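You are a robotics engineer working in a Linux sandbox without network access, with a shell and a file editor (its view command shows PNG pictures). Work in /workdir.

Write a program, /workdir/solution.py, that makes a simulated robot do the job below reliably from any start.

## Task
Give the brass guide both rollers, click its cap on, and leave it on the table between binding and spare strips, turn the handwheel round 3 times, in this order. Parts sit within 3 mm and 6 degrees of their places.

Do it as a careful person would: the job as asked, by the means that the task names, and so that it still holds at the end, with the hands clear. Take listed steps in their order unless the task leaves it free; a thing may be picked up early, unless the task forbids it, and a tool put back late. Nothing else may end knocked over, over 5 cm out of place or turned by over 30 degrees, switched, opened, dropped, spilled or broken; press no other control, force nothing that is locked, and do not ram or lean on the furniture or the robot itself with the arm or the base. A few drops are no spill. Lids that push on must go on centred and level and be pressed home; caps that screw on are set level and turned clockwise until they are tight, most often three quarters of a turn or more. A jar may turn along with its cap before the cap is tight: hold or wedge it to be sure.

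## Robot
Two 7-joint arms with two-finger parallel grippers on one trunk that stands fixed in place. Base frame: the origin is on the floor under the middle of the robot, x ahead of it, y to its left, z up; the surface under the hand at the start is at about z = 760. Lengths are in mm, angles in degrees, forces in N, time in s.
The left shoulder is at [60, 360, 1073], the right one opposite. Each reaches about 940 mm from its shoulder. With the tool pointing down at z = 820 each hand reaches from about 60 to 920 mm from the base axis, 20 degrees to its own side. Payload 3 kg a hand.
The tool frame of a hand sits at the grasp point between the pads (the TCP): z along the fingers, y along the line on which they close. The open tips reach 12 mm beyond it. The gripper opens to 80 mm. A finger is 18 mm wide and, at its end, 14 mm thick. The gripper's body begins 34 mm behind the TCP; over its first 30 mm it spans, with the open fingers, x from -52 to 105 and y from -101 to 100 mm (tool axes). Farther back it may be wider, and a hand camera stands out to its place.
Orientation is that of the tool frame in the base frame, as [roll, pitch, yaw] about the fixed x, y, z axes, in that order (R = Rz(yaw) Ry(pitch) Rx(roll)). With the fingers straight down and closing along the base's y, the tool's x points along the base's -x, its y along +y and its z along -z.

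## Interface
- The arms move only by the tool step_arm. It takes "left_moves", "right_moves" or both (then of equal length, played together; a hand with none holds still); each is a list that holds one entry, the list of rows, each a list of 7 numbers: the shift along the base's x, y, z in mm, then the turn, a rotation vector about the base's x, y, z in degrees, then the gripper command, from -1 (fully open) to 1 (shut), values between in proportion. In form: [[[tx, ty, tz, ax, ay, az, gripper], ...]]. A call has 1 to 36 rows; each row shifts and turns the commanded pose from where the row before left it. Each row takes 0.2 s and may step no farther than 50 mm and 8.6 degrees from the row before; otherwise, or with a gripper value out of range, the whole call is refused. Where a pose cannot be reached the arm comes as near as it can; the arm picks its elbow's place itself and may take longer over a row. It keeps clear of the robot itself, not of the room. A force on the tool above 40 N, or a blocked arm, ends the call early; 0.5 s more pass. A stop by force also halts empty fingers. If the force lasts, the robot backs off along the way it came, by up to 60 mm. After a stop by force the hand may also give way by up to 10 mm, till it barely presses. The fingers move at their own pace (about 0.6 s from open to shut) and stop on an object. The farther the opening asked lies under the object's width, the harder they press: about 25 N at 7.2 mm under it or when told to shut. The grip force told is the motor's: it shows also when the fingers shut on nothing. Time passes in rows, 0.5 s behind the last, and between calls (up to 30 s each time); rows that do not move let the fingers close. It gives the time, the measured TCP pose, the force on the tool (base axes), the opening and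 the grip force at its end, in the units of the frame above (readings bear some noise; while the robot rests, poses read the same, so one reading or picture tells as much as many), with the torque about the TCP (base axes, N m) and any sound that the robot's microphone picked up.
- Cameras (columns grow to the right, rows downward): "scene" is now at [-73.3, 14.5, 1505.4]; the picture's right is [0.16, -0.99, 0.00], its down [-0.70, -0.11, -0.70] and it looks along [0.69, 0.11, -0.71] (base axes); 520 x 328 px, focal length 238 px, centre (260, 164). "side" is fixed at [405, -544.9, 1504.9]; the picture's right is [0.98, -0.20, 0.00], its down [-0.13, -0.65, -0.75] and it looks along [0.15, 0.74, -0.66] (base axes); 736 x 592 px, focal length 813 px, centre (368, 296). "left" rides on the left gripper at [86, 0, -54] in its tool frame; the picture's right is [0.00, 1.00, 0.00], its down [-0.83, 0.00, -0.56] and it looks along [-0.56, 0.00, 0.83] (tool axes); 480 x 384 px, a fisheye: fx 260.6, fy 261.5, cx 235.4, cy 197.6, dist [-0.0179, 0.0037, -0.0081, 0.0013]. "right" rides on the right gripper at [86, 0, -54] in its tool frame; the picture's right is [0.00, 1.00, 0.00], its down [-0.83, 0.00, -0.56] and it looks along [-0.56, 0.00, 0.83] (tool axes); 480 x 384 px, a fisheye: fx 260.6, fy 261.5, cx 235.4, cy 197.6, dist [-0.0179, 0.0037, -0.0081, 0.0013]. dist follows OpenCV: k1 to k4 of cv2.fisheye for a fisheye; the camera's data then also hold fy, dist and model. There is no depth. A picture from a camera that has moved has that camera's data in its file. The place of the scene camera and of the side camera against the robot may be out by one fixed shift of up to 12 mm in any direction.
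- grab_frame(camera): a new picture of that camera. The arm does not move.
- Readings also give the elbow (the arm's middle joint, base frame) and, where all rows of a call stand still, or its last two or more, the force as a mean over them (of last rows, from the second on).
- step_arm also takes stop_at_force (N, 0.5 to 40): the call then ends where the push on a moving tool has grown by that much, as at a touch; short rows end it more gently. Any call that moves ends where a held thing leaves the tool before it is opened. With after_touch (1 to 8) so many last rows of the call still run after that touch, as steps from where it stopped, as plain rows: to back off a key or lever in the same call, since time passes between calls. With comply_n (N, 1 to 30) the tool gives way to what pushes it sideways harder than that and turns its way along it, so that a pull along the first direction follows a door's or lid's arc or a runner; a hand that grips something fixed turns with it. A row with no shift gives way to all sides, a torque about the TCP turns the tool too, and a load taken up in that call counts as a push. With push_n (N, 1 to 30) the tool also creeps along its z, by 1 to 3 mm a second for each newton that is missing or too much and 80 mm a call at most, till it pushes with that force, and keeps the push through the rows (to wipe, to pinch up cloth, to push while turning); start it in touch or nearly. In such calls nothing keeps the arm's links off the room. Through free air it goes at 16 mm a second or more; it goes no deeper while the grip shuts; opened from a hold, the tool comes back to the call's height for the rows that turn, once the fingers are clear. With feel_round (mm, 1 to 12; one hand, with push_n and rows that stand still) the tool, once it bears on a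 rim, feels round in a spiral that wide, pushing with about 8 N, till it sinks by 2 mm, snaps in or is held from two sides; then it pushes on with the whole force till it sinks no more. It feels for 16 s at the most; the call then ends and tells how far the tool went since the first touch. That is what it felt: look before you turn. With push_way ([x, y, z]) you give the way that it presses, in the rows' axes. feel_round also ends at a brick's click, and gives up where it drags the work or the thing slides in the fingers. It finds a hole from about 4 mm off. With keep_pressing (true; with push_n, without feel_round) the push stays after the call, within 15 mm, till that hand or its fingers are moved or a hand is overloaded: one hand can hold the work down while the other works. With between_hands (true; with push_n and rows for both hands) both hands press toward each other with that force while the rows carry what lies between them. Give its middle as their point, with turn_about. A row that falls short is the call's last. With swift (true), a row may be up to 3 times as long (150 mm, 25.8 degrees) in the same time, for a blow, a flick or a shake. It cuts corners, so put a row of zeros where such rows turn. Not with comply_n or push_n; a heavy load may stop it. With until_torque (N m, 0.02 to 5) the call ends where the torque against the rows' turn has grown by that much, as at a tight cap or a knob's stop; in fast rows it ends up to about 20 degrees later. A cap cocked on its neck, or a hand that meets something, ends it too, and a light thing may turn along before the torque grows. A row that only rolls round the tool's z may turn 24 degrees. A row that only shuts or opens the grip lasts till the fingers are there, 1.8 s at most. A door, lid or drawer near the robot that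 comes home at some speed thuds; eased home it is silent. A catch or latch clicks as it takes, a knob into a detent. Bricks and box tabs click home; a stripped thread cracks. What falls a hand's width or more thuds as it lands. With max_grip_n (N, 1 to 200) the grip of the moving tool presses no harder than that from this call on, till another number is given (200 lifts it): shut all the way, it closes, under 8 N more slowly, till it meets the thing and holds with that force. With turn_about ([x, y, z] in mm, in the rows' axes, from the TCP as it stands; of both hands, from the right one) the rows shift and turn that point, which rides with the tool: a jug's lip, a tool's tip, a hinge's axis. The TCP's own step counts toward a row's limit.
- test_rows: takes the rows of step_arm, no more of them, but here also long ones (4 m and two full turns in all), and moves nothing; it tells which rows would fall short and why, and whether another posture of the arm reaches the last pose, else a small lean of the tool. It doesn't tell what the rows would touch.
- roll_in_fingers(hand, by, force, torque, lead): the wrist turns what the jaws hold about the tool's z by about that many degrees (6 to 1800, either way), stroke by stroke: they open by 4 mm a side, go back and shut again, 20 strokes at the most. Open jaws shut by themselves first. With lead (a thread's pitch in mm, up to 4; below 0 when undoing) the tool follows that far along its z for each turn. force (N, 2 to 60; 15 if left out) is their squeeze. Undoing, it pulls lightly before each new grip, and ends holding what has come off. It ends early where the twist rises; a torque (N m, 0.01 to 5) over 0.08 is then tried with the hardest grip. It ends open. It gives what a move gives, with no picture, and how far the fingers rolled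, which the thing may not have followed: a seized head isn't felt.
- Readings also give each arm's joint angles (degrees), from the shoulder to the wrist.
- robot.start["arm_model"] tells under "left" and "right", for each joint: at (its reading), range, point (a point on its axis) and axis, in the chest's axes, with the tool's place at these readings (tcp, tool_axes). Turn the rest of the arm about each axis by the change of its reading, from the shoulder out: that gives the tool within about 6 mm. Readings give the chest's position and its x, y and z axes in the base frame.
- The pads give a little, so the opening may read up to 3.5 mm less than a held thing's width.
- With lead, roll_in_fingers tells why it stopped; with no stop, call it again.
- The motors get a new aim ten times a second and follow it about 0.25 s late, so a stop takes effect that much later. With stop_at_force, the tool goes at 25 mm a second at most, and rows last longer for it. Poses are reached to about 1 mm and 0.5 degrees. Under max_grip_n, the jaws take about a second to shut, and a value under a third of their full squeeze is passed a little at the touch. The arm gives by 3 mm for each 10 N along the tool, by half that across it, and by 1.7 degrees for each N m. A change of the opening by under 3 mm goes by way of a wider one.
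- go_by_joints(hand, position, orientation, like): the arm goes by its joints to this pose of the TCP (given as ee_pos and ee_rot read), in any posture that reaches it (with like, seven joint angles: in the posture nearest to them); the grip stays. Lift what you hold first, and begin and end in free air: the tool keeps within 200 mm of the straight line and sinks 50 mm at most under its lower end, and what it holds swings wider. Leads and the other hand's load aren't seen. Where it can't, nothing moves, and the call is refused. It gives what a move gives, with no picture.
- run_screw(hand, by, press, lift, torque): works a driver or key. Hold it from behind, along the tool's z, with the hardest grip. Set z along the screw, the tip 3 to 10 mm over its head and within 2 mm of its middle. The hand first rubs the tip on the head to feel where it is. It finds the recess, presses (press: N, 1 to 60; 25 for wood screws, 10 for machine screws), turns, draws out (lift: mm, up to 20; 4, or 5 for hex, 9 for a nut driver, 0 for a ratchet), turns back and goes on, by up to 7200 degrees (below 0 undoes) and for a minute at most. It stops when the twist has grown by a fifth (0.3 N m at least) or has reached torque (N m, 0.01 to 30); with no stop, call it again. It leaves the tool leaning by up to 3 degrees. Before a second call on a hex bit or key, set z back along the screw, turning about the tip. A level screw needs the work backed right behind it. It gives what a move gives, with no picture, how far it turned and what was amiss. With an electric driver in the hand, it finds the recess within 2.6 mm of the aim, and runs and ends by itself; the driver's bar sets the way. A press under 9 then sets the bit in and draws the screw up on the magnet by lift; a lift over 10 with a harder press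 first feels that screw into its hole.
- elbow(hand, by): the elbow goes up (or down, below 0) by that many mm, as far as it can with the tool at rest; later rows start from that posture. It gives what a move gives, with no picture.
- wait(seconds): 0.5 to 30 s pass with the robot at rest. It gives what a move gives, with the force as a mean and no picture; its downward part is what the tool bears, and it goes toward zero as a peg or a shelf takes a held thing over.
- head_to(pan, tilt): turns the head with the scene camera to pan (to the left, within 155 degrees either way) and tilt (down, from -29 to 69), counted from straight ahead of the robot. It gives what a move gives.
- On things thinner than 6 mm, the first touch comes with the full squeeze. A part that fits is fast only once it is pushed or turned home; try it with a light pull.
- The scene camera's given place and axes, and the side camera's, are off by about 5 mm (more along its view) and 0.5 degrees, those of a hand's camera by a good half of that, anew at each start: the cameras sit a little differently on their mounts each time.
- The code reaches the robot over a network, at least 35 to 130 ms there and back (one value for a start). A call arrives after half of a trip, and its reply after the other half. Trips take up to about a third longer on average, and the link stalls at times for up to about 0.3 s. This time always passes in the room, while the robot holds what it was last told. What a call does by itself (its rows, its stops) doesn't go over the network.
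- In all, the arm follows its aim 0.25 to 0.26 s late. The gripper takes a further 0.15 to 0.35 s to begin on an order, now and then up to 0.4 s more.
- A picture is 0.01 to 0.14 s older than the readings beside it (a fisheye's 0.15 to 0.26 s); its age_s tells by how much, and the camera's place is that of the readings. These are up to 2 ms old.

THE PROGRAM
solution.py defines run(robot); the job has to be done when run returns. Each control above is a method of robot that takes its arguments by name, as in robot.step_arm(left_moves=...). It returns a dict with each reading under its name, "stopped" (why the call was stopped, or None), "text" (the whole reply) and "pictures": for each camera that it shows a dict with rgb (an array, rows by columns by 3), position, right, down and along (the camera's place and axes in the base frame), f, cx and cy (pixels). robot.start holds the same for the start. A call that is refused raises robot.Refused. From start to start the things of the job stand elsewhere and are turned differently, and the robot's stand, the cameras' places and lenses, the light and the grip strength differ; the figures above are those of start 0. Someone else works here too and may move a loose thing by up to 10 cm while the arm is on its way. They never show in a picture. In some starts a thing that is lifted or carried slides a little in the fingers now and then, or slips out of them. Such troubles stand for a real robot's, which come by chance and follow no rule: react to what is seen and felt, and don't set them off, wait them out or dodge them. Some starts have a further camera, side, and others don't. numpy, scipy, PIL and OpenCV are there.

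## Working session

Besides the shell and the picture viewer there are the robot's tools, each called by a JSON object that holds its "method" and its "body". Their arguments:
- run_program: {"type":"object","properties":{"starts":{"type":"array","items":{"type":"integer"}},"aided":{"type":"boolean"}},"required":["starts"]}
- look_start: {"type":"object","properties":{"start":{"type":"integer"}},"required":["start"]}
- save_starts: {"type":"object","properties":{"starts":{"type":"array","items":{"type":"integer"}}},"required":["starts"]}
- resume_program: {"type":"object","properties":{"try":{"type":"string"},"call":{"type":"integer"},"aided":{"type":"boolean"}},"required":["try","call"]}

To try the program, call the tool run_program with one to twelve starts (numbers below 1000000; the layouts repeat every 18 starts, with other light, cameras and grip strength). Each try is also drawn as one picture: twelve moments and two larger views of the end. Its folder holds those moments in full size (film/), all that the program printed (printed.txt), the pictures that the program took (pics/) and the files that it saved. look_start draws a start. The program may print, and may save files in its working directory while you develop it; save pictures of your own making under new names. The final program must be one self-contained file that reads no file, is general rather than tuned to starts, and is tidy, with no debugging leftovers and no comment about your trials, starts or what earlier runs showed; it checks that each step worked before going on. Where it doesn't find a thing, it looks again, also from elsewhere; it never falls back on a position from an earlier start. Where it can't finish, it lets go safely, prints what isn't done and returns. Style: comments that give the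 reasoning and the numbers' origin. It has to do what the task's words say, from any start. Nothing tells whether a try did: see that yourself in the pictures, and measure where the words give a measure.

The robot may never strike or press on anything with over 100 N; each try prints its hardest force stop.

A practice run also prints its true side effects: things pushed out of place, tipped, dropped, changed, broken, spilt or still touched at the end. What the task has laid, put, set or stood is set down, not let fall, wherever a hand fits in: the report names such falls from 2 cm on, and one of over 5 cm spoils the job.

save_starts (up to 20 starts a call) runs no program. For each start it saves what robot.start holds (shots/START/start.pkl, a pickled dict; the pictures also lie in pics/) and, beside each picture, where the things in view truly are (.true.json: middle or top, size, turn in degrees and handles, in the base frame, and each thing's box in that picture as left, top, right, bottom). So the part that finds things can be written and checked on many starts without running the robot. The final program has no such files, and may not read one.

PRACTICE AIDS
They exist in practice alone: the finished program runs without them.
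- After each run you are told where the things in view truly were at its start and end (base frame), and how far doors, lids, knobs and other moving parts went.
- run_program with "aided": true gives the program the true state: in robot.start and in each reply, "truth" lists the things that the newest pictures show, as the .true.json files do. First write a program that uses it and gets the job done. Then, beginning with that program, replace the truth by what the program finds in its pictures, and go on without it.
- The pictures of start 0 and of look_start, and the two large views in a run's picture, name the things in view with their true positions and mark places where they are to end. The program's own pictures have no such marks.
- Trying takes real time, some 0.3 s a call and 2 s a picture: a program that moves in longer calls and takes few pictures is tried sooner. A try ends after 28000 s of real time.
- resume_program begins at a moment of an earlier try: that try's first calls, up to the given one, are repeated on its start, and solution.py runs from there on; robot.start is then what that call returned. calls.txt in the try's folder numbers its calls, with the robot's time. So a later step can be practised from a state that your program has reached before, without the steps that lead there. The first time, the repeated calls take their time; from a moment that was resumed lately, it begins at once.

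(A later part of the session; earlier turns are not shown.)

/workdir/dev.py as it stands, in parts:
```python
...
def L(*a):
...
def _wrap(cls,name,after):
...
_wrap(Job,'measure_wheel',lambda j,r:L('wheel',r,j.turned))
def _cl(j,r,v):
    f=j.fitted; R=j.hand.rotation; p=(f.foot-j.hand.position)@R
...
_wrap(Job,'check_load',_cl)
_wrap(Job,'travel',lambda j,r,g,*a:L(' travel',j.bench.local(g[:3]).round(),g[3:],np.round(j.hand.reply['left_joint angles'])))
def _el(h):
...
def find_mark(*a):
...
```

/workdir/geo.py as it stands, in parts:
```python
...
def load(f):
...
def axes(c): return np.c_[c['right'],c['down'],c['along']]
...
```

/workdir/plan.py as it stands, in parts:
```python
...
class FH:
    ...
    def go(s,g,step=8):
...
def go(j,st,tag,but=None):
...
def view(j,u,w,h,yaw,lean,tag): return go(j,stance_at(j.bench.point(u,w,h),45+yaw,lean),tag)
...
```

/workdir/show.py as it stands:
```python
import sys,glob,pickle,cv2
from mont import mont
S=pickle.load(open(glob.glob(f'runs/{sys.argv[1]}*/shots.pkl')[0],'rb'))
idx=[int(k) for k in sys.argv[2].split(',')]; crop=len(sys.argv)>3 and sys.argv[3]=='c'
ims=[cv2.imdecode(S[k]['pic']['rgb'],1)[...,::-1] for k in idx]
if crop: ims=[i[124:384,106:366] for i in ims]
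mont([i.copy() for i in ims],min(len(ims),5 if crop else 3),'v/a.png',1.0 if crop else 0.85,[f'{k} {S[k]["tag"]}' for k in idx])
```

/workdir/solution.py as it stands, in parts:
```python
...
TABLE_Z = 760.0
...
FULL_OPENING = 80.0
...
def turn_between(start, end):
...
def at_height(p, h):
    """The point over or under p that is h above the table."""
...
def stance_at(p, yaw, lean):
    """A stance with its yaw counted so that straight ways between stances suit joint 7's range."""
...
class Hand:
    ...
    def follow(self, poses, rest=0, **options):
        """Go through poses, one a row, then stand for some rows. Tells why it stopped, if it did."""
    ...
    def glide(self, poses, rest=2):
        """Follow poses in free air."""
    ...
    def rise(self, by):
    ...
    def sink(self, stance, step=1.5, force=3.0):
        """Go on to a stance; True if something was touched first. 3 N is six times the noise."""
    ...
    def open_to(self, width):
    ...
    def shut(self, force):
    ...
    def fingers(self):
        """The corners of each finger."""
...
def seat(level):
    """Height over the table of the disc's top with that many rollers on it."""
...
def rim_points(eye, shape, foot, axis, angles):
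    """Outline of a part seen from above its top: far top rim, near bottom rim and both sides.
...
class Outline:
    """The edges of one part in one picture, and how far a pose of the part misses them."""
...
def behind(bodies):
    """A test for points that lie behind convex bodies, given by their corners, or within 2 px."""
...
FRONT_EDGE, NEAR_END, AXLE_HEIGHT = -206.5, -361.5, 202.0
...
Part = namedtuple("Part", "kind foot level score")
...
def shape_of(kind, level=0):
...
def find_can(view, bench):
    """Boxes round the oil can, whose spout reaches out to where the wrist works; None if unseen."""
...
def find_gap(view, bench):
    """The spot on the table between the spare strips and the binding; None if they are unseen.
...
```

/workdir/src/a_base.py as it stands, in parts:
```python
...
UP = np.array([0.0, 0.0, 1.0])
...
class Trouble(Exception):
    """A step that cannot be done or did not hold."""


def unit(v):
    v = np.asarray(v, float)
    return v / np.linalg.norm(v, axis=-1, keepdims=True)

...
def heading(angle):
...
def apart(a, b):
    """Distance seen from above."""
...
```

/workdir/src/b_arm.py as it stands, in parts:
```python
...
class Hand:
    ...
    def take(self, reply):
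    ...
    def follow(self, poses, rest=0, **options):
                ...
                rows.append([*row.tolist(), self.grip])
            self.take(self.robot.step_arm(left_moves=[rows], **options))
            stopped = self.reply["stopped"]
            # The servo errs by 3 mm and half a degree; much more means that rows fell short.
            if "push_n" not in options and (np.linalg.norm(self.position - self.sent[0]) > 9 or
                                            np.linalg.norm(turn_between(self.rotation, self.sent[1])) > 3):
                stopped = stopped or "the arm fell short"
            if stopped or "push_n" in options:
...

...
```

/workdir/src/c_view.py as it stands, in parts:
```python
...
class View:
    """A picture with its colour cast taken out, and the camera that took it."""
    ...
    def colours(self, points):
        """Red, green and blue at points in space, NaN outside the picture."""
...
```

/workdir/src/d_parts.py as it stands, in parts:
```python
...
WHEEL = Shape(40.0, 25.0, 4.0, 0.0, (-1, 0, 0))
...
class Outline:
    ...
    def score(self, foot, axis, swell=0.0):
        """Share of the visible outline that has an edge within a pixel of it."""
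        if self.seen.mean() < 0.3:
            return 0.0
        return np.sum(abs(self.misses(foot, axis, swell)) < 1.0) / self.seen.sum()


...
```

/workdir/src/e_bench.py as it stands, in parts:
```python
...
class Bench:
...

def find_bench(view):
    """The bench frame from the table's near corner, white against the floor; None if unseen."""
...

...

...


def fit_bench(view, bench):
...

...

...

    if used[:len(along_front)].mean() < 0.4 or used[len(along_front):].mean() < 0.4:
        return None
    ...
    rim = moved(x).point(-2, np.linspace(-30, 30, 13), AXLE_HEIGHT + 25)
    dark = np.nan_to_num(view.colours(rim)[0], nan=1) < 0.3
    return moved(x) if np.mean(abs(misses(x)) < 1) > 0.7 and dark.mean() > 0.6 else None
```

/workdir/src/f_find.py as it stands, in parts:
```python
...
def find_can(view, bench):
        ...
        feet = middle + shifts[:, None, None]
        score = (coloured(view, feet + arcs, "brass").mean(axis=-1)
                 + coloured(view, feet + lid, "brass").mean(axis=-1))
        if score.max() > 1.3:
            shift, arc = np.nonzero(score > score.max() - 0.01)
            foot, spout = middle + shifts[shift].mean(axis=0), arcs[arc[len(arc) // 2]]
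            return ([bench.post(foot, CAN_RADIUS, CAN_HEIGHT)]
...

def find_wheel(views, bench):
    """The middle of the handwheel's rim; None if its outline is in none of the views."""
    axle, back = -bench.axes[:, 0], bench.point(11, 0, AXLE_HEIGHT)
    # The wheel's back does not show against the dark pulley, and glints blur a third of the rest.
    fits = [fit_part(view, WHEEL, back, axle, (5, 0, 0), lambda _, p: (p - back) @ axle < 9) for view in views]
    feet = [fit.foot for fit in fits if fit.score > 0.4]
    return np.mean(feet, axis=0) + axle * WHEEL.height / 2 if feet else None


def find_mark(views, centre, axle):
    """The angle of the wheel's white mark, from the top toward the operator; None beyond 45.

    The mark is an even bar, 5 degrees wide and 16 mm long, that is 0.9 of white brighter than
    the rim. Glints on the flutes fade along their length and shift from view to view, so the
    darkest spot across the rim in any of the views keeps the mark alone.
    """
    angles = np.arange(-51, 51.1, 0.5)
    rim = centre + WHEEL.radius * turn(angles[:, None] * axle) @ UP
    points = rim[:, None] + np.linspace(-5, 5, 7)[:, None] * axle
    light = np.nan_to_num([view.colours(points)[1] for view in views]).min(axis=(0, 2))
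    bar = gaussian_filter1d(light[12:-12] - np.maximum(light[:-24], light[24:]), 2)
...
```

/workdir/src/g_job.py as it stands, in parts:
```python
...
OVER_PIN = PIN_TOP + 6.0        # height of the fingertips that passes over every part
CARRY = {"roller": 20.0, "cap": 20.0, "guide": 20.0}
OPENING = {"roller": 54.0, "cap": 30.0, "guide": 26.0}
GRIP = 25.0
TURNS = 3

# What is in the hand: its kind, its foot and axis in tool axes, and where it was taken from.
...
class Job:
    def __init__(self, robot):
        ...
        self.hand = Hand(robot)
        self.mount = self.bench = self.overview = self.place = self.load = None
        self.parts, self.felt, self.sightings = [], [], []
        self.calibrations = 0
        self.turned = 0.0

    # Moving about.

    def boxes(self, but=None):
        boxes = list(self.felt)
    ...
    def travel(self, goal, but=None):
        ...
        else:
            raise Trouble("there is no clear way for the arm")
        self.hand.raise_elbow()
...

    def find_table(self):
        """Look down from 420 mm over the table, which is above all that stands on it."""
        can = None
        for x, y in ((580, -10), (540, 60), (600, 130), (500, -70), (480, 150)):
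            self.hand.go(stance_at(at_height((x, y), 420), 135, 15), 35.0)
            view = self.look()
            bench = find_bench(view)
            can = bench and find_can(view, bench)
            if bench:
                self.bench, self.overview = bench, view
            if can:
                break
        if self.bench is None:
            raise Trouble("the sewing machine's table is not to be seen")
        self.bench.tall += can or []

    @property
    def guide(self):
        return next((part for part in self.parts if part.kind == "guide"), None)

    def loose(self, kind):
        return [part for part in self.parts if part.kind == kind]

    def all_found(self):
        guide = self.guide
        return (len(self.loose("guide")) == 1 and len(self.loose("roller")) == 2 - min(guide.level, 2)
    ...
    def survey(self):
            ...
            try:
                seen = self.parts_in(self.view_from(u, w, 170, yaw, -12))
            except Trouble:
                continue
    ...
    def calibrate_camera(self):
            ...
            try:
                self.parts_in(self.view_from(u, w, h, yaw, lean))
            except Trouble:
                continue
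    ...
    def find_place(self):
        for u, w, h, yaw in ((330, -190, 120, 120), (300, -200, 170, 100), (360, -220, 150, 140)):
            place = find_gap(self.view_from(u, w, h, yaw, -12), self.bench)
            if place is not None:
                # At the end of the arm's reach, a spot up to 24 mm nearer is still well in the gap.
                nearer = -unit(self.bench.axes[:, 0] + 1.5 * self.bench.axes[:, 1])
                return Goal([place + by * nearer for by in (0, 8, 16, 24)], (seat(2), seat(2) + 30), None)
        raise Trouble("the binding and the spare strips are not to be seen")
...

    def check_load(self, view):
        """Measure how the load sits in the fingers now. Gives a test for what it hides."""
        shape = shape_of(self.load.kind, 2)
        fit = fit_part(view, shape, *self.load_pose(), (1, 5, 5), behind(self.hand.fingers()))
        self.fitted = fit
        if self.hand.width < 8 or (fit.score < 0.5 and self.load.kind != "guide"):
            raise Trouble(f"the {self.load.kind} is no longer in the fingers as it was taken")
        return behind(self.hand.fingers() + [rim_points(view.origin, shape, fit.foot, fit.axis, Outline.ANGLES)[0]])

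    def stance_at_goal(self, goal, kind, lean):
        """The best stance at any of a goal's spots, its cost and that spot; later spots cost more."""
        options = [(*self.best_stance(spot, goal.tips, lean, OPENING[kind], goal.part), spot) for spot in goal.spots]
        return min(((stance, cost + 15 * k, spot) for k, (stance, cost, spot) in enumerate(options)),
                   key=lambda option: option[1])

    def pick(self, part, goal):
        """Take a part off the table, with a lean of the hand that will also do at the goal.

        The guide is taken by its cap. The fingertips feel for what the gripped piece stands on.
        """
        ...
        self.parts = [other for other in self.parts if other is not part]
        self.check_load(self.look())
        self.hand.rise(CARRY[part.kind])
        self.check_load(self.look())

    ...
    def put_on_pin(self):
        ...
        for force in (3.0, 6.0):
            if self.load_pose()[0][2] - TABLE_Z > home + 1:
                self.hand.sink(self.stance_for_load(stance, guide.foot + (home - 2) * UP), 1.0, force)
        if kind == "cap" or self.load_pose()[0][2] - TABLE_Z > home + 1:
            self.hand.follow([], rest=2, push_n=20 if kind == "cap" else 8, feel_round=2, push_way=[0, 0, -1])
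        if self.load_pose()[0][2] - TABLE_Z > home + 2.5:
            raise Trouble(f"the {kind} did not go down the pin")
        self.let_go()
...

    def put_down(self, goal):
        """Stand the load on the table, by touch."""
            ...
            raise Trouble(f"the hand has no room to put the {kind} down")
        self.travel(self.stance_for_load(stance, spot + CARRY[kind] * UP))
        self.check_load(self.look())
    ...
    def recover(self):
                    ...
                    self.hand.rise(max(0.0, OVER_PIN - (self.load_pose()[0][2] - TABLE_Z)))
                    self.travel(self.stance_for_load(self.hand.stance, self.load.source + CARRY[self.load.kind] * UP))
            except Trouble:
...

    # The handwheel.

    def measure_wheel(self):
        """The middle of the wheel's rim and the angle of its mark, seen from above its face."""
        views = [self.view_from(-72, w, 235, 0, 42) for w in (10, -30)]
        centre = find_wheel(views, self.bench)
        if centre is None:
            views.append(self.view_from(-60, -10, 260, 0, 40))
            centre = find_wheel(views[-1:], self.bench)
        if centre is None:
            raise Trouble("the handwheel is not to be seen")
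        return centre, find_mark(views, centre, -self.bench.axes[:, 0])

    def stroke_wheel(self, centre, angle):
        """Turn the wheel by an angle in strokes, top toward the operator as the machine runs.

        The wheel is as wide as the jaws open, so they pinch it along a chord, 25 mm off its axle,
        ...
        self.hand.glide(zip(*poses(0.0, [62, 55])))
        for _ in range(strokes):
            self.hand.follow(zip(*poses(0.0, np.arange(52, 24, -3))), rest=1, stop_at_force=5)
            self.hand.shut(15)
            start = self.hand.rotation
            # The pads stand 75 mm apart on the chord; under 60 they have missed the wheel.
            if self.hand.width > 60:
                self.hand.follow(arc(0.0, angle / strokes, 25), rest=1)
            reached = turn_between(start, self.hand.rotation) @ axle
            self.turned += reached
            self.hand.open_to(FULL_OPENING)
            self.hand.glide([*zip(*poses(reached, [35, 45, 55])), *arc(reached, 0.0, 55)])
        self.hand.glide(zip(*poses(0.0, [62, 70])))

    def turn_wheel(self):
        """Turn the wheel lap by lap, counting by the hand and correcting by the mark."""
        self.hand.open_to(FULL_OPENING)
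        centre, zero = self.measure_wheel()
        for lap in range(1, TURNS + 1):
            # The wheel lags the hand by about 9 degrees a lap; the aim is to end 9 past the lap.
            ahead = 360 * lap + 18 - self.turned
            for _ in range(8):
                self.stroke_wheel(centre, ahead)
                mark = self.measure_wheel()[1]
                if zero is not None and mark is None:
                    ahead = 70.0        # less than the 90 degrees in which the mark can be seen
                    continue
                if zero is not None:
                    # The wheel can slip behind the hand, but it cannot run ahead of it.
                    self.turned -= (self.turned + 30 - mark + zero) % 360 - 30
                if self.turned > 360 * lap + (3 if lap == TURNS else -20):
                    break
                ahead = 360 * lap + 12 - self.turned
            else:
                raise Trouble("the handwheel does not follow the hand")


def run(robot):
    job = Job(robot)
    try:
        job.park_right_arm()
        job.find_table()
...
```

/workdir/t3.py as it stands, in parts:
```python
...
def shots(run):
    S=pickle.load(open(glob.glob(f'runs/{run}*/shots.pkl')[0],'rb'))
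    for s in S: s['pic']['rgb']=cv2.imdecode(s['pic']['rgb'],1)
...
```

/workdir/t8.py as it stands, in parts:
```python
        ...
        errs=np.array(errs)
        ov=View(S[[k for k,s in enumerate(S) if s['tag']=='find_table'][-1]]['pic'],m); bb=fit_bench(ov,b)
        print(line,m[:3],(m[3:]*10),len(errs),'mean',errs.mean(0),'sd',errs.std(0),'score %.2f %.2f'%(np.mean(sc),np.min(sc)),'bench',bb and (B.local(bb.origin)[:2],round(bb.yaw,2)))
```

View /workdir/v/a.png

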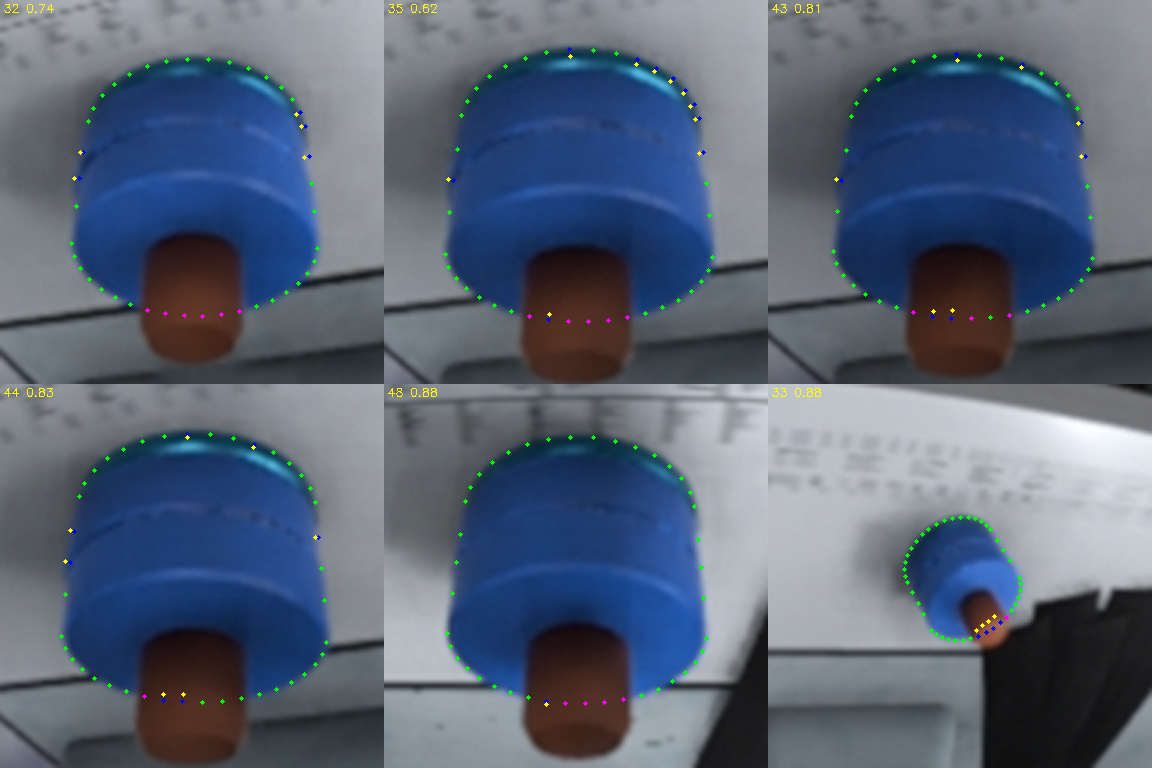

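```bash
cd /workdir; cat > t16.py <<'E'
from ov import *
sys.argv=sys.argv[:1]
from t8 import tparts
import os
def can2(view,bench):
    out=[]
    for middle, width in patches(view, bench, "blue", 50, CAN_RADIUS):
        shifts = np.array(list(itertools.product(range(-32, 33, 4), range(-32, 33, 4), [0])))
        arcs = SPOUT[:, :1] * heading(np.arange(0, 360, 3))[:, None] + SPOUT[:, 1:] * UP
        lid = 105 * UP + 16 * heading(np.arange(0, 360, 45))
        feet = middle + shifts[:, None, None]
        def yellow(p):
            r,g,b=view.colours(p); return np.nan_to_num(np.clip((np.minimum(r,g)-b)/0.1,0,1)).mean(axis=-1)
        a,b=yellow(feet+arcs),yellow(feet+lid); score=a+b
        old=(coloured(view, feet + arcs, "brass").mean(axis=-1)+ coloured(view, feet + lid, "brass").mean(axis=-1)).max()
        s,k=np.unravel_index(score.argmax(),score.shape)
        out.append((bench.local(middle+shifts[s])[:2].round(),k*3,round(a[s,k],2),round(b[s,0],2),round(old,2)))
    return out
for d in sorted(glob.glob('runs/01[3-8]*')):
    if not os.path.exists(d+'/shots.pkl'): continue
    run=d[5:]; S=shots(run); n=int(run.split('start')[1]); B=tparts(n)[1]
    for k,s in enumerate(S):
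        if s['tag']=='find_table' and k in (0,3):
            v=View(s['pic']); print(run,k,B.local(v.origin).round(),can2(v,B))
E
python3 t16.py
```

```text
013_start100 0 [ -78. -105.  494.] [(array([-267.,   93.]), np.int64(144), np.float32(0.97), np.float32(1.0), np.float64(1.86))]
013_start101 0 [ -77. -156.  495.] [(array([-270.,   94.]), np.int64(144), np.float32(0.97), np.float32(1.0), np.float64(1.59))]
013_start102 0 [ -26. -157.  495.] [(array([-262.,   89.]), np.int64(141), np.float32(0.86), np.float32(0.98), np.float64(1.46))]
013_start103 0 [ -78. -107.  495.] [(array([-274.,   98.]), np.int64(144), np.float32(1.0), np.float32(1.0), np.float64(1.73))]
013_start104 0 [ -78. -104.  493.] [(array([-268.,   98.]), np.int64(144), np.float32(1.0), np.float32(1.0), np.float64(1.59))]
013_start105 0 [-128. -107.  494.] [(array([-265.,   95.]), np.int64(144), np.float32(0.95), np.float32(1.0), np.float64(1.48))]
014_start106 0 [-126. -159.  495.] [(array([-258.,   91.]), np.int64(144), np.float32(0.92), np.float32(1.0), np.float64(1.46))]
014_start106 3 [-225. -169.  496.] [(array([-262.,   91.]), np.int64(144), np.float32(0.89), np.float32(1.0), np.float64(1.57))]
014_start107 0 [-125.  -56.  494.] [(array([-265.,   96.]), np.int64(144), np.float32(0.97), np.float32(0.9), np.float64(1.61))]
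018_start108 0 [ -76. -156.  495.] [(array([-268.,   82.]), np.int64(147), np.float32(0.65), np.float32(1.0), np.float64(1.2))]
018_start108 3 [-175. -173.  494.] [(array([-269.,   83.]), np.int64(144), np.float32(0.86), np.float32(1.0), np.float64(1.32))]
018_start109 0 [ -78. -207.  495.] [(array([-265.,   84.]), np.int64(144), np.float32(0.29), np.float32(0.37), np.float64(0.43))]
018_start109 3 [-175. -221.  494.] [(array([-265.,   93.]), np.int64(144), np.float32(0.93), np.float32(0.99), np.float64(1.32))]
018_start110 0 [ -77. -157.  495.] [(array([-265.,   81.]), np.int64(144), np.float32(0.59), np.float32(0.95), np.float64(1.2))]
018_start110 3 [-174. -174.  493.] [(array([-271.,   88.]), np.int64(141), np.float32(0.9), np.float32(1.0), np.float64(1.45))]
018_start111 0 [ -26. -156.  495.] [(array([-262.,   85.]), np.int64(144), np.float32(0.87), np.float32(1.0), np.float64(1.61))]
018_start112 0 [ -27. -157.  495.] [(array([-268.,   90.]), np.int64(144), np.float32(0.97), np.float32(0.98), np.float64(1.86))]
018_start113 0 [ -25. -158.  496.] [(array([-268.,   95.]), np.int64(144), np.float32(0.97), np.float32(1.0), np.float64(1.71))]
```

```bash
cd /workdir; grep -n -B6 -A4 '!!' runs/018_start108/log.txt | cut -c1-200 | head -60; python3 show.py 018_start113 29,30,34,43,44,45
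```

```text
61-  sink True [-0.14 -0.36 10.1 ] z 810.6 [0.5 0.  1.9]
62-  follow stopped in row 2 (left hand): it sank and bears again, or is held from two sides; the commanded pose is now th ['the left tool went since the first touch: [-2.1, 2.6, -8.2]', 'heard: snap'
63-[33 t183]  sight guide3[642.71 112.73]s0.83 moved [-0.29  0.95]
64- travel [ 330. -190.  120.] [164.7 -12. ] [ -3.  40.   4.  91.   1.  37. -16.]
65-[34 t189]place [858.47 331.76 760.  ] [ 363. -135.    0.]
66- travel [  56. -131.   66.] [119.7 -20. ] [ -4.  35.  26. 119.  -2.  14. -44.]
67:[35 t196]  !! sight the guide is not where it was
68-  elbow [ -4.  35.  26. 120.  -2.  13. -43.] [  3.  34.  20. 119.  11.  14. -53.] [ -5.  -22.4   2.3] [ 0.  -0.3  0.1] 1.6 None 
69- travel [ -60. -200.  170.] [134.7 -12. ] [ 20.   6.  11. 139.   4.  24. -18.]
70-[36 t202]survey guide3[643.58 112.33]s0.86
71- travel [  56. -130.   66.] [119.7 -25. ] [ -2.  35.  25. 121.  20.  10. -62.]
```

View /workdir/v/a.png

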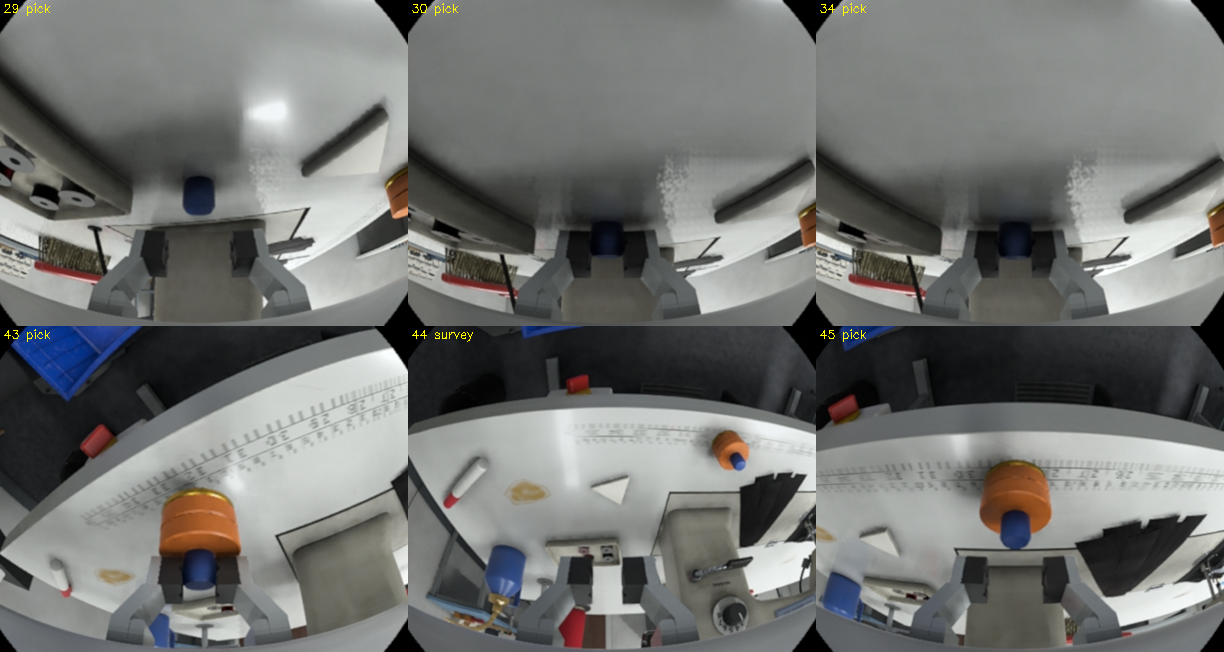

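```bash
cd /workdir; cat > t17.py <<'E'
from ov import *
sys.argv=sys.argv[:1]
from t8 import tparts
for run in ('018_start110','018_start108','018_start111','018_start113','013_start100','014_start106'):
    S=shots(run); n=int(run.split('start')[1]); B=tparts(n)[1]
    ks=[k for k,s in enumerate(S) if s['tag']=='measure_wheel'][:4]
    for k in ks:
        v=View(S[k]['pic'],S[k]['mount']); b=bench_of(S[k]); axle=-b.axes[:,0]; o=[]
        for du,dw in ((0,0),(0,-8),(0,8),(0,-16),(0,16),(-8,0),(8,0)):
            back=b.point(11+du,dw,AXLE_HEIGHT)
            f=fit_part(v,WHEEL,back,axle,(5,0,0),lambda _,p:(p-back)@axle<9)
            o.append(f'({B.local(f.foot)[0]-11:.0f},{B.local(f.foot)[1]:.0f}){f.score:.2f}')
        print(run,k,B.local(b.origin)[:2].round(),*o)
import inspect
S=shots('018_start110'); v=View(S[3]['pic']); B=tparts(110)[1]
src=open('src/e_bench.py').read(); src=src[src.index('def find_bench'):].replace("    return moved(x) if np.mean","    print(x,np.mean(abs(misses(x))<1),dark.mean(),B.local(bench.origin),bench.yaw)\n    return moved(x) if np.mean").replace("    if used[:len","    print(used[:len(along_front)].mean(),used[len(along_front):].mean())\n    if used[:len")
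exec(src); find_bench(v); fit_bench(v,B)
E
python3 t17.py
```

```text
018_start110 49 [ -4. -11.] (1,-13)0.33 (1,-17)0.33 (1,0)0.50 (-2,-28)0.25 (1,0)0.54 (-5,-12)0.38 (2,-10)0.29
018_start110 50 [ -4. -11.] (0,-10)0.38 (-0,-17)0.29 (1,-1)0.64 (2,-18)0.29 (1,-0)0.59 (-5,-9)0.46 (1,-9)0.25
018_start110 51 [ -4. -11.] (1,-8)0.45 (1,-21)0.18 (1,-0)0.73 (1,-21)0.23 (1,0)0.77 (-12,-11)0.00 (2,-8)0.50
018_start108 43 [-2. -0.] (1,1)0.50 (2,-5)0.46 (0,7)0.42 (1,-13)0.35 (-2,15)0.23 (-9,2)0.27 (1,1)0.50
018_start108 44 [-2. -0.] (0,0)0.69 (0,-10)0.35 (0,0)0.69 (-1,-10)0.27 (1,8)0.42 (-10,-0)0.00 (0,0)0.68
018_start108 45 [-2. -0.] (0,0)0.65 (1,-5)0.46 (-0,3)0.42 (-0,-20)0.35 (0,13)0.23 (-8,3)0.35 (0,0)0.64
018_start108 46 [-2. -0.] (0,0)0.54 (-1,-10)0.38 (0,0)0.54 (-1,-10)0.42 (1,13)0.31 (-10,-0)0.00 (0,0)0.71
018_start111 39 [-1.  2.] (1,1)0.73 (1,1)0.73 (0,4)0.42 (-0,-14)0.23 (-2,14)0.23 (-6,4)0.27 (1,1)0.67
018_start111 40 [-1.  2.] (1,1)0.73 (2,-3)0.46 (1,1)0.73 (-0,-9)0.38 (2,15)0.27 (-6,1)0.31 (1,1)0.75
018_start111 41 [-1.  2.] (1,1)0.65 (1,1)0.69 (1,6)0.42 (1,-15)0.27 (1,19)0.27 (-4,6)0.46 (1,1)0.68
018_start111 42 [-1.  2.] (1,1)0.73 (1,-3)0.38 (1,1)0.69 (2,-11)0.42 (2,7)0.50 (-9,2)0.00 (1,1)0.71
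018_start113 51 [ 0. -1.] (2,1)0.85 (2,-4)0.58 (2,1)0.85 (2,-15)0.19 (2,7)0.46 (-8,-1)0.00 (2,1)0.80
018_start113 52 [ 0. -1.] (1,0)0.58 (2,-3)0.58 (1,0)0.69 (2,-12)0.31 (2,6)0.54 (-8,-1)0.00 (1,0)0.53
018_start113 53 [ 0. -1.] (2,0)0.65 (2,-5)0.54 (2,6)0.46 (0,-19)0.27 (2,7)0.46 (-5,0)0.38 (2,1)0.63
018_start113 54 [ 0. -1.] (1,0)0.46 (2,-12)0.46 (1,1)0.50 (2,-12)0.42 (2,7)0.50 (-8,-1)0.00 (2,0)0.47
013_start100 49 [2. 4.] (2,1)0.65 (2,1)0.65 (2,10)0.42 (2,-7)0.31 (3,16)0.35 (1,5)0.54 (2,1)0.62
013_start100 50 [2. 4.] (1,2)0.86 (1,1)0.86 (1,7)0.50 (1,-10)0.39 (1,13)0.38 (0,2)0.79 (9,1)0.46
013_start100 51 [2. 4.] (1,1)0.82 (1,1)0.82 (1,10)0.36 (1,-9)0.29 (2,17)0.32 (1,5)0.46 (11,5)0.27
013_start100 52 [2. 4.] (0,1)0.79 (1,1)0.79 (1,6)0.61 (1,-10)0.39 (2,15)0.29 (-6,4)0.00 (9,1)0.43
014_start106 44 [ 1. -0.] (1,-0)0.81 (1,-0)0.81 (1,5)0.42 (1,-18)0.27 (1,8)0.46 (-5,-0)0.38 (1,-0)0.75
014_start106 45 [ 1. -0.] (1,0)0.77 (0,-3)0.62 (1,0)0.77 (1,-15)0.31 (1,4)0.38 (-12,1)0.25 (1,-0)0.69
014_start106 46 [ 1. -0.] (1,-0)0.73 (1,-0)0.77 (1,6)0.38 (1,-15)0.27 (2,11)0.27 (-7,-0)0.00 (1,-0)0.72
014_start106 47 [ 1. -0.] (1,0)0.67 (2,-4)0.54 (1,0)0.67 (2,-16)0.42 (2,7)0.58 (-7,-0)0.00 (1,0)0.62
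1.0 1.0
[ 0.7 -0.4  0.1] 1.0 0.46153846153846156 [-3.5 -1.4  0. ] 44.5
1.0 1.0
[-2.8 -1.9 -0.4] 1.0 0.46153846153846156 [0. 0. 0.] 45.0
```

```bash
cd /workdir; cp -r src old/src_v2; python3 - <<'E'
import re
def sub(f,a,b,n=1):
    s=open(f).read(); assert s.count(a)==n,(f,a,s.count(a)); open(f,'w').write(s.replace(a,b))
sub('src/a_base.py','''    """A step that cannot be done or did not hold."""
''','''    """A step that cannot be done or did not hold."""


class NoWay(Trouble):
    """A stance that the arm cannot get to; nothing has moved."""
''')
sub('src/b_arm.py','''            self.take(self.robot.step_arm(left_moves=[rows], **options))
''','''            try:
                self.take(self.robot.step_arm(left_moves=[rows], **options))
            except self.robot.Refused as refusal:
                self.aim = self.sent = self.position, self.rotation
                raise Trouble(f"a move was refused ({refusal})") from refusal
''')
sub('src/d_parts.py','''        """Share of the visible outline that has an edge within a pixel of it."""
        if self.seen.mean() < 0.3:
            return 0.0
        return np.sum(abs(self.misses(foot, axis, swell)) < 1.0) / self.seen.sum()
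''','''        """Share of the visible outline that has an edge within a pixel or 0.6 mm of it.

        Stacked rollers stand that much out of line, by the play of their bores.
        """
        if self.seen.mean() < 0.3:
            return 0.0
        near = max(1.0, 0.6 * self.view.focal[0] / np.linalg.norm(foot - self.view.origin))
        return np.sum(abs(self.misses(foot, axis, swell)) < near) / self.seen.sum()
''')
sub('src/e_bench.py','''nan=1) < 0.3
    return moved(x) if np.mean(abs(misses(x)) < 1) > 0.7 and dark.mean() > 0.6 else None''','''nan=1) < 0.45
    return moved(x) if np.mean(abs(misses(x)) < 1) > 0.7 and dark.mean() > 0.5 else None''')
sub('src/f_find.py','''    for middle, width in patches(view, bench, "blue", 50, CAN_RADIUS):
        # The brass lid hides part of the body, so its middle is searched along with the spout.
        shifts = np.array(list(itertools.product(range(-24, 25, 4), range(-24, 25, 4), [0])))
''','''    def brassy(points):
        """The thin spout blurs into what is behind it, so a yellow of 0.1 of white counts fully."""
        r, g, b = view.colours(points)
        return np.nan_to_num(np.clip((np.minimum(r, g) - b) / 0.1, 0, 1)).mean(axis=-1)

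    for middle, _ in patches(view, bench, "blue", 50, CAN_RADIUS):
        # The brass lid hides part of the body, so its middle is searched along with the spout.
        shifts = np.array(list(itertools.product(range(-32, 33, 4), range(-32, 33, 4), [0])))
''')
sub('src/f_find.py','''        score = (coloured(view, feet + arcs, "brass").mean(axis=-1)
                 + coloured(view, feet + lid, "brass").mean(axis=-1))
        if score.max() > 1.3:
            shift, arc = np.nonzero(score > score.max() - 0.01)
''','''        score = brassy(feet + arcs) + brassy(feet + lid)
        if score.max() > 1.5:
            shift, arc = np.nonzero(score > score.max() - 0.03)
''')
s=open('src/f_find.py').read(); a=s.index('def find_wheel'); b=s.index('def find_mark')
s=s[:a]+'''def find_wheel(views, bench):
    """The middle of the handwheel's rim; None unless two views agree on it."""
    axle = -bench.axes[:, 0]

    def best_fit(view):
        # The wheel's back does not show against the dark pulley. Its flutes make false fits
        # 5 mm to the side, and glints blur up to half of the true outline.
        backs = bench.point(12, np.arange(-16, 17, 4), AXLE_HEIGHT)
        fits = [fit_part(view, WHEEL, back, axle, (5, 0, 0), lambda _, p: (p - backs[0]) @ axle < 9)
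                for back in backs]
        return max(fits, key=lambda fit: fit.score)

    feet = [fit.foot for fit in map(best_fit, views) if fit.score > 0.45]
    for one, other in itertools.combinations(feet, 2):
        if apart(one, other) < 3:
            return (one + other + axle * WHEEL.height) / 2
    return None


'''+s[b:]
open('src/f_find.py','w').write(s)
E
cat > t18.py <<'E'
from ov import *
sys.argv=sys.argv[:1]
from t8 import tparts
import os
for d in sorted(glob.glob('runs/01[3-8]*')):
    if not os.path.exists(d+'/shots.pkl'): continue
    run=d[5:]; S=shots(run); n=int(run.split('start')[1]); B=tparts(n)[1]
    ks=[k for k,s in enumerate(S) if s['tag']=='measure_wheel']; o=[]
    for k in ks[:8:2]:
        if k+1>=len(S): break
        t=time.time(); c=find_wheel([View(S[j]['pic'],S[j]['mount']) for j in (k,k+1)],bench_of(S[k])); o.append(c is not None and B.local(c)[:2].round(1))
    print(run,o,round(time.time()-t,1))
E
python3 t18.py
```

```text
013_start100 [array([-0.4,  1.4]), array([-0.9,  1. ]), array([-1.1,  1.2]), array([-1. ,  1.2])] 0.8
013_start101 [] 1.1
013_start102 [] 1.8
013_start103 [array([-1.1,  0.8]), array([-1.3,  1. ]), array([-0.9, -0.4]), array([-1.4,  0.8])] 1.1
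013_start104 [array([-0.6,  0.8]), array([-0.4,  0.7]), array([-0.3,  1.1]), array([-0.3,  1.2])] 1.0
013_start105 [array([-0.1,  0.6]), array([0.3, 0.5]), array([0.3, 0.5]), array([0.3, 0.9])] 1.0
014_start106 [array([-0.6, -0. ]), array([-0.6,  0.1]), array([-0.7,  0.3]), array([-0.8, -0.1])] 1.0
014_start107 [] 1.2
018_start108 [array([-1.1,  0.5]), array([-1.2,  0.1]), array([-1.1,  0.1]), array([-1.3,  0.4])] 1.0
018_start109 [] 1.2
018_start110 [array([-0.3, -0.3])] 1.1
018_start111 [array([-0.7,  0.8]), array([-0.6,  0.8]), array([-0.6,  0.9]), array([-0.4,  0.7])] 0.9
018_start112 [False, array([-0.2,  0.1]), array([ 0.1, -0. ]), array([-0.2, -0. ])] 1.0
018_start113 [array([-0.1,  0.7]), array([-0.1,  0.1]), array([0. , 0.7]), array([-0.2,  0.7])] 1.0
```

```bash
cd /workdir; python3 - <<'E'
f='src/g_job.py'; s=open(f).read()
def sub(a,b,n=1):
    global s
    assert s.count(a)==n,(a,s.count(a)); s=s.replace(a,b)
def between(a,b,new):
    global s
    i=s.index(a); j=s.index(b,i) if b else len(s); s=s[:i]+new+s[j:]
sub('''CARRY = {"roller": 20.0, "cap": 20.0, "guide": 20.0}
OPENING = {"roller": 54.0, "cap": 30.0, "guide": 26.0}
GRIP = 25.0
TURNS = 3
''','''CARRY = 20.0                    # loads pass just over the 16 mm bobbin tray, so a slip does no harm
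LANE = FRONT_EDGE + 45          # w of the bare strip of table in front of the spare strips
OPENING = {"roller": 54.0, "cap": 30.0, "guide": 26.0}      # 5 to 7 mm to spare on each side
GRIP = 25.0
TURNS = 3
SETBACKS = 15
''')
s=s.replace('CARRY[part.kind]','CARRY').replace('CARRY[kind]','CARRY').replace('CARRY[self.load.kind]','CARRY')
sub('''        self.mount = self.bench = self.overview = self.place = self.load = None
        self.parts, self.felt, self.sightings = [], [], []
        self.calibrations = 0
        self.turned = 0.0
''','''        self.mount = self.bench = self.overview = self.place = self.load = None
        self.parts, self.felt, self.sightings = [], [], []
        self.calibrations = 0
        self.turned = 0.0
        self.to_do = ["both rollers on the guide", "its cap clicked on", "the guide left between "
                      "binding and spare strips", f"{TURNS} turns of the handwheel"]
        self.steps_done = 0
''')
sub('raise Trouble("there is no clear way for the arm")','raise NoWay("there is no clear way for the arm")')
between('    def find_table(self):','    @property\n    def guide','''    def find_table(self):
        """Look down from 420 mm over the table, which is above all that stands on it."""
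        for x, y in ((580, -10), (500, -70), (540, 60), (600, 130), (480, 150)):
            self.hand.go(stance_at(at_height((x, y), 420), 135, 15), 35.0)
            rough = find_bench(self.look())
            if rough:
                break
        else:
            raise Trouble("the sewing machine's table is not to be seen")
        # From over the table, its front face cannot be taken for its top, and the fingers hide
        # neither the wheel nor the oil can.
        for u, w in ((-140, -90), (-90, -75), (-190, -60), (-40, -60)):
            self.hand.go(stance_at(rough.point(u, w, 420), rough.yaw + 90, 5), 35.0)
            view = self.look()
            bench = find_bench(view)
            if bench:
                self.bench, self.overview = bench, view
                can = find_can(view, bench)
                if can:
                    bench.tall += can
                    return
        if self.bench is None:
            raise Trouble("the edges of the table are not to be seen")

''')
sub('''                seen = self.parts_in(self.view_from(u, w, 170, yaw, -12))
            except Trouble:''','''                seen = self.parts_in(self.view_from(u, w, 170, yaw, -12))
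            except NoWay:''')
sub('''                self.parts_in(self.view_from(u, w, h, yaw, lean))
            except Trouble:''','''                self.parts_in(self.view_from(u, w, h, yaw, lean))
            except NoWay:''')
sub('''            place = find_gap(self.view_from(u, w, h, yaw, -12), self.bench)
''','''            try:
                place = find_gap(self.view_from(u, w, h, yaw, -12), self.bench)
            except NoWay:
                continue
''')
between('    def check_load(self, view):','    def stance_at_goal','''    def check_load(self, view):
        """Measure how the load sits in the fingers, and follow it if it has slid a little.

        Gives a test for what fingers and load hide in that view.
        """
        hand, kind = self.hand, self.load.kind
        shape, (foot, axis) = shape_of(kind, 2), self.load_pose()
        fit = fit_part(view, shape, foot, axis, (1, 5, 5), behind(hand.fingers()))
        # The fit is good to 1.5 mm, and in tilt to 2 degrees for a roller and 7 for the others.
        tilt = np.degrees(np.arccos(min(1.0, fit.axis[2])))
        if hand.width < 8 or fit.score < 0.45 or tilt > (5 if kind == "roller" else 14):
            raise Trouble(f"the {kind} does not sit well in the fingers")
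        slid = (fit.foot - foot) @ hand.rotation * [1, 0, 1]
        if np.linalg.norm(slid) > (1.2 if kind == "roller" else 2.2):
            self.load = self.load._replace(foot=self.load.foot + slid)
        outline = rim_points(view.origin, shape, fit.foot, fit.axis, Outline.ANGLES)[0]
        return behind(hand.fingers() + [outline])

''')
sub('''        self.check_load(self.look())
        self.hand.rise(CARRY)
''','''        self.hand.rise(CARRY)
''')
sub('''        if kind == "cap" or self.load_pose()[0][2] - TABLE_Z > home + 1:
            self.hand.follow([], rest=2, push_n=20 if kind == "cap" else 8, feel_round=2, push_way=[0, 0, -1])
        if self.load_pose()[0][2] - TABLE_Z > home + 2.5:
''','''        # A roller that bears on the pin's tip only has to find it; the cap clicks at about 10 N.
        for force in (20, 30) if kind == "cap" else (8,):
            if "snap" not in self.hand.heard and (kind == "cap" or self.load_height() > home + 1):
                self.hand.follow([], rest=2, push_n=force, feel_round=2, push_way=[0, 0, -1])
        if self.load_height() > home + 2.5:
''')
sub('if self.load_pose()[0][2] - TABLE_Z > home + 1:','if self.load_height() > home + 1:')
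sub('''    def check_load(self''','''    def load_height(self):
        return self.load_pose()[0][2] - TABLE_Z

    def check_load(self''')
between('    def put_down(self, goal):','    # The handwheel.','''    def place_guide(self):
        """Carry the guide by its cap, which proves the click, and stand it in its place by touch."""
        self.pick(self.guide, self.place._replace(part=self.guide))
        stance, _, spot = self.stance_at_goal(self.place, "guide", self.hand.stance[4])
        # Should it slip on the way, it lands on bare table and not on the strips.
        for turned, end in ((self.hand.stance, self.load.source), (stance, spot)):
            try:
                self.travel(self.stance_for_load(turned, self.bench.point(self.bench.local(end)[0], LANE, CARRY)))
            except NoWay:
                continue
        self.travel(self.stance_for_load(stance, spot + CARRY * UP))
        self.check_load(self.look())
        if not self.hand.sink(self.stance_for_load(stance, spot - 4 * UP), step=1.0):
            raise Trouble("the guide did not meet the table")
        self.let_go()
        self.parts.append(Part("guide", spot, 3, 0))
        self.sight(self.guide, self.look())

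    def recover(self):
        """Empty the hand without dropping anything, and lift it clear of the parts."""
        hand = self.hand
        if self.load and hand.width > 8 and self.load.kind != "guide":
            try:
                # 8 mm more, as it may have slid down in the fingers.
                hand.rise(max(0.0, OVER_PIN + 8 - self.load_height()))
                self.travel(self.stance_for_load(hand.stance, self.load.source + CARRY * UP))
            except Trouble:
                pass
        if self.load and hand.width > 8:
            hand.sink(self.stance_for_load(hand.stance, at_height(self.load_pose()[0], -4)))
        if hand.grip > 0.9:
            hand.open_to(hand.width + 14)
        self.load, self.parts = None, []
        hand.rise(max(0.0, TABLE_Z + OVER_PIN + 25 - hand.stance[2]))

    def next_guide_step(self):
        """Do whichever step is next by what lies on the table; False when none is left."""
        if not self.all_found():
            self.survey()
        guide = self.guide
        self.steps_done = max(0, guide.level - 1)
        if self.mount is None and self.calibrations < 2:
            self.calibrate_camera()
            self.survey()
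        elif guide.level < 3:
            part = min(self.loose("roller" if guide.level < 2 else "cap"),
                       key=lambda part: apart(part.foot, guide.foot))
            self.pick(part, Goal([guide.foot], (OVER_PIN, seat(guide.level)), guide))
            self.put_on_pin()
        elif self.place is None:
            self.place = self.find_place()
        elif min(apart(guide.foot, spot) for spot in self.place.spots) > 6:
            self.place_guide()
        else:
            self.steps_done = 3
            return False
        return True

    def build_and_place(self):
        """After any trouble the hand is emptied and the table looked over anew."""
        for setbacks in range(SETBACKS):
            try:
                if setbacks:
                    self.recover()
                while self.next_guide_step():
                    pass
                return
            except Trouble as trouble:
                print(f"Setback: {trouble}.")
        raise Trouble("there were too many setbacks")

''')
between('    def measure_wheel(self):','    def stroke_wheel','''    def measure_wheel(self):
        """The middle of the wheel's rim and the angle of its mark, seen from above its face."""
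        views = []
        for u, w, h, lean in ((-72, 10, 235, 42), (-72, -30, 235, 42), (-60, -10, 260, 40), (-66, -50, 250, 42)):
            try:
                views.append(self.view_from(u, w, h, 0, lean))
            except NoWay:
                continue
            centre = find_wheel(views, self.bench) if len(views) > 1 else None
            if centre is not None:
                return centre, find_mark(views, centre, -self.bench.axes[:, 0])
        raise Trouble("the handwheel is not to be seen")

''')
between('''        for _ in range(strokes):''',None,'''        for _ in range(strokes):
            reached = 0.0
            self.hand.follow(zip(*poses(0.0, np.arange(52, 24, -3))), rest=1, stop_at_force=5)
            # A finger that stops more than 8 mm short has landed on the rim, not beside it.
            if self.hand.position[2] - centre[2] < 33:
                self.hand.shut(15)
                start = self.hand.rotation
                # The pads stand 75 mm apart on the chord; under 60 they have missed the wheel.
                if self.hand.width > 60:
                    self.hand.follow(arc(0.0, angle / strokes, 25), rest=1)
                reached = turn_between(start, self.hand.rotation) @ axle
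                self.turned += reached
                self.hand.open_to(FULL_OPENING)
            self.hand.glide([*zip(*poses(reached, [35, 45, 55])), *arc(reached, 0.0, 55)])
        self.hand.glide(zip(*poses(0.0, [62, 70])))

    def turn_wheel(self):
        """Turn the wheel lap by lap, counting by the hand and correcting by the mark."""
        self.hand.open_to(FULL_OPENING)
        centre, zero = self.measure_wheel()
        for lap in range(1, TURNS + 1):
            # The wheel lags the hand by about 9 degrees a lap; the aim is to end 9 past the lap.
            ahead = 360 * lap + 18 - self.turned
            for _ in range(8):
                self.stroke_wheel(centre, ahead)
                centre, mark = self.measure_wheel()
                if zero is not None and mark is not None:
                    # The wheel can slip behind the hand, but it cannot run ahead of it.
                    self.turned -= (self.turned + 30 - mark + zero) % 360 - 30
                ahead = 360 * lap + 12 - self.turned
                if zero is not None and mark is None:
                    ahead = max(ahead, 70.0)    # less than the 90 degrees in which the mark shows
                elif self.turned > 360 * lap + (3 if lap == TURNS else -20):
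                    break
            else:
                raise Trouble("the handwheel does not follow the hand")
        self.steps_done = 4

    def withdraw(self):
        """Let go of everything and wait over the table's front."""
        self.recover()
        self.hand.rise(40)
        if self.bench:
            self.travel(stance_at(self.bench.point(-60, -200, 300), self.bench.yaw + 90, 0))


def run(robot):
    job = Job(robot)
    for stages in ((job.park_right_arm, job.find_table, job.build_and_place, job.turn_wheel), (job.withdraw,)):
        try:
            for stage in stages:
                stage()
        except (Trouble, robot.Refused) as trouble:
            print(f"Stopped: {trouble}.")
    left = job.to_do[job.steps_done:]
    print(f"Not done: {'; '.join(left)}." if left else "Done.")
''')
open(f,'w').write(s)
f='dev.py'; s=open(f).read()
between('def _cl(j,r,v):',"_wrap(Job,'travel'",'''_fp=fit_part; LF=[None]
def fit_part(*a,**k):
    LF[0]=_fp(*a,**k); return LF[0]
_ck=Job.check_load
def _cl(j,v):
    l=j.load
    try: return _ck(j,v)
    finally:
        f=LF[0]; R=j.hand.rotation; p=(f.foot-j.hand.position)@R
        L('  load',l.kind,'off',p-l.foot,'tilt',np.degrees(np.cross(l.axis,f.axis@R)),f's{f.score:.2f}','w',j.hand.width,'F',j.hand.force,'SLID' if j.load is not l else '')
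Job.check_load=_cl
''')
open(f,'w').write(s)
E
sed -i 's/CARRY\[part.kind\]/CARRY/' plan.py; cat src/*.py dev.py > solution.py; python3 -m pyflakes solution.py 2>&1 | head; python3 -c "import ast;ast.parse(open('solution.py').read())"
```

```text
python3.13: No module named pyflakes
```

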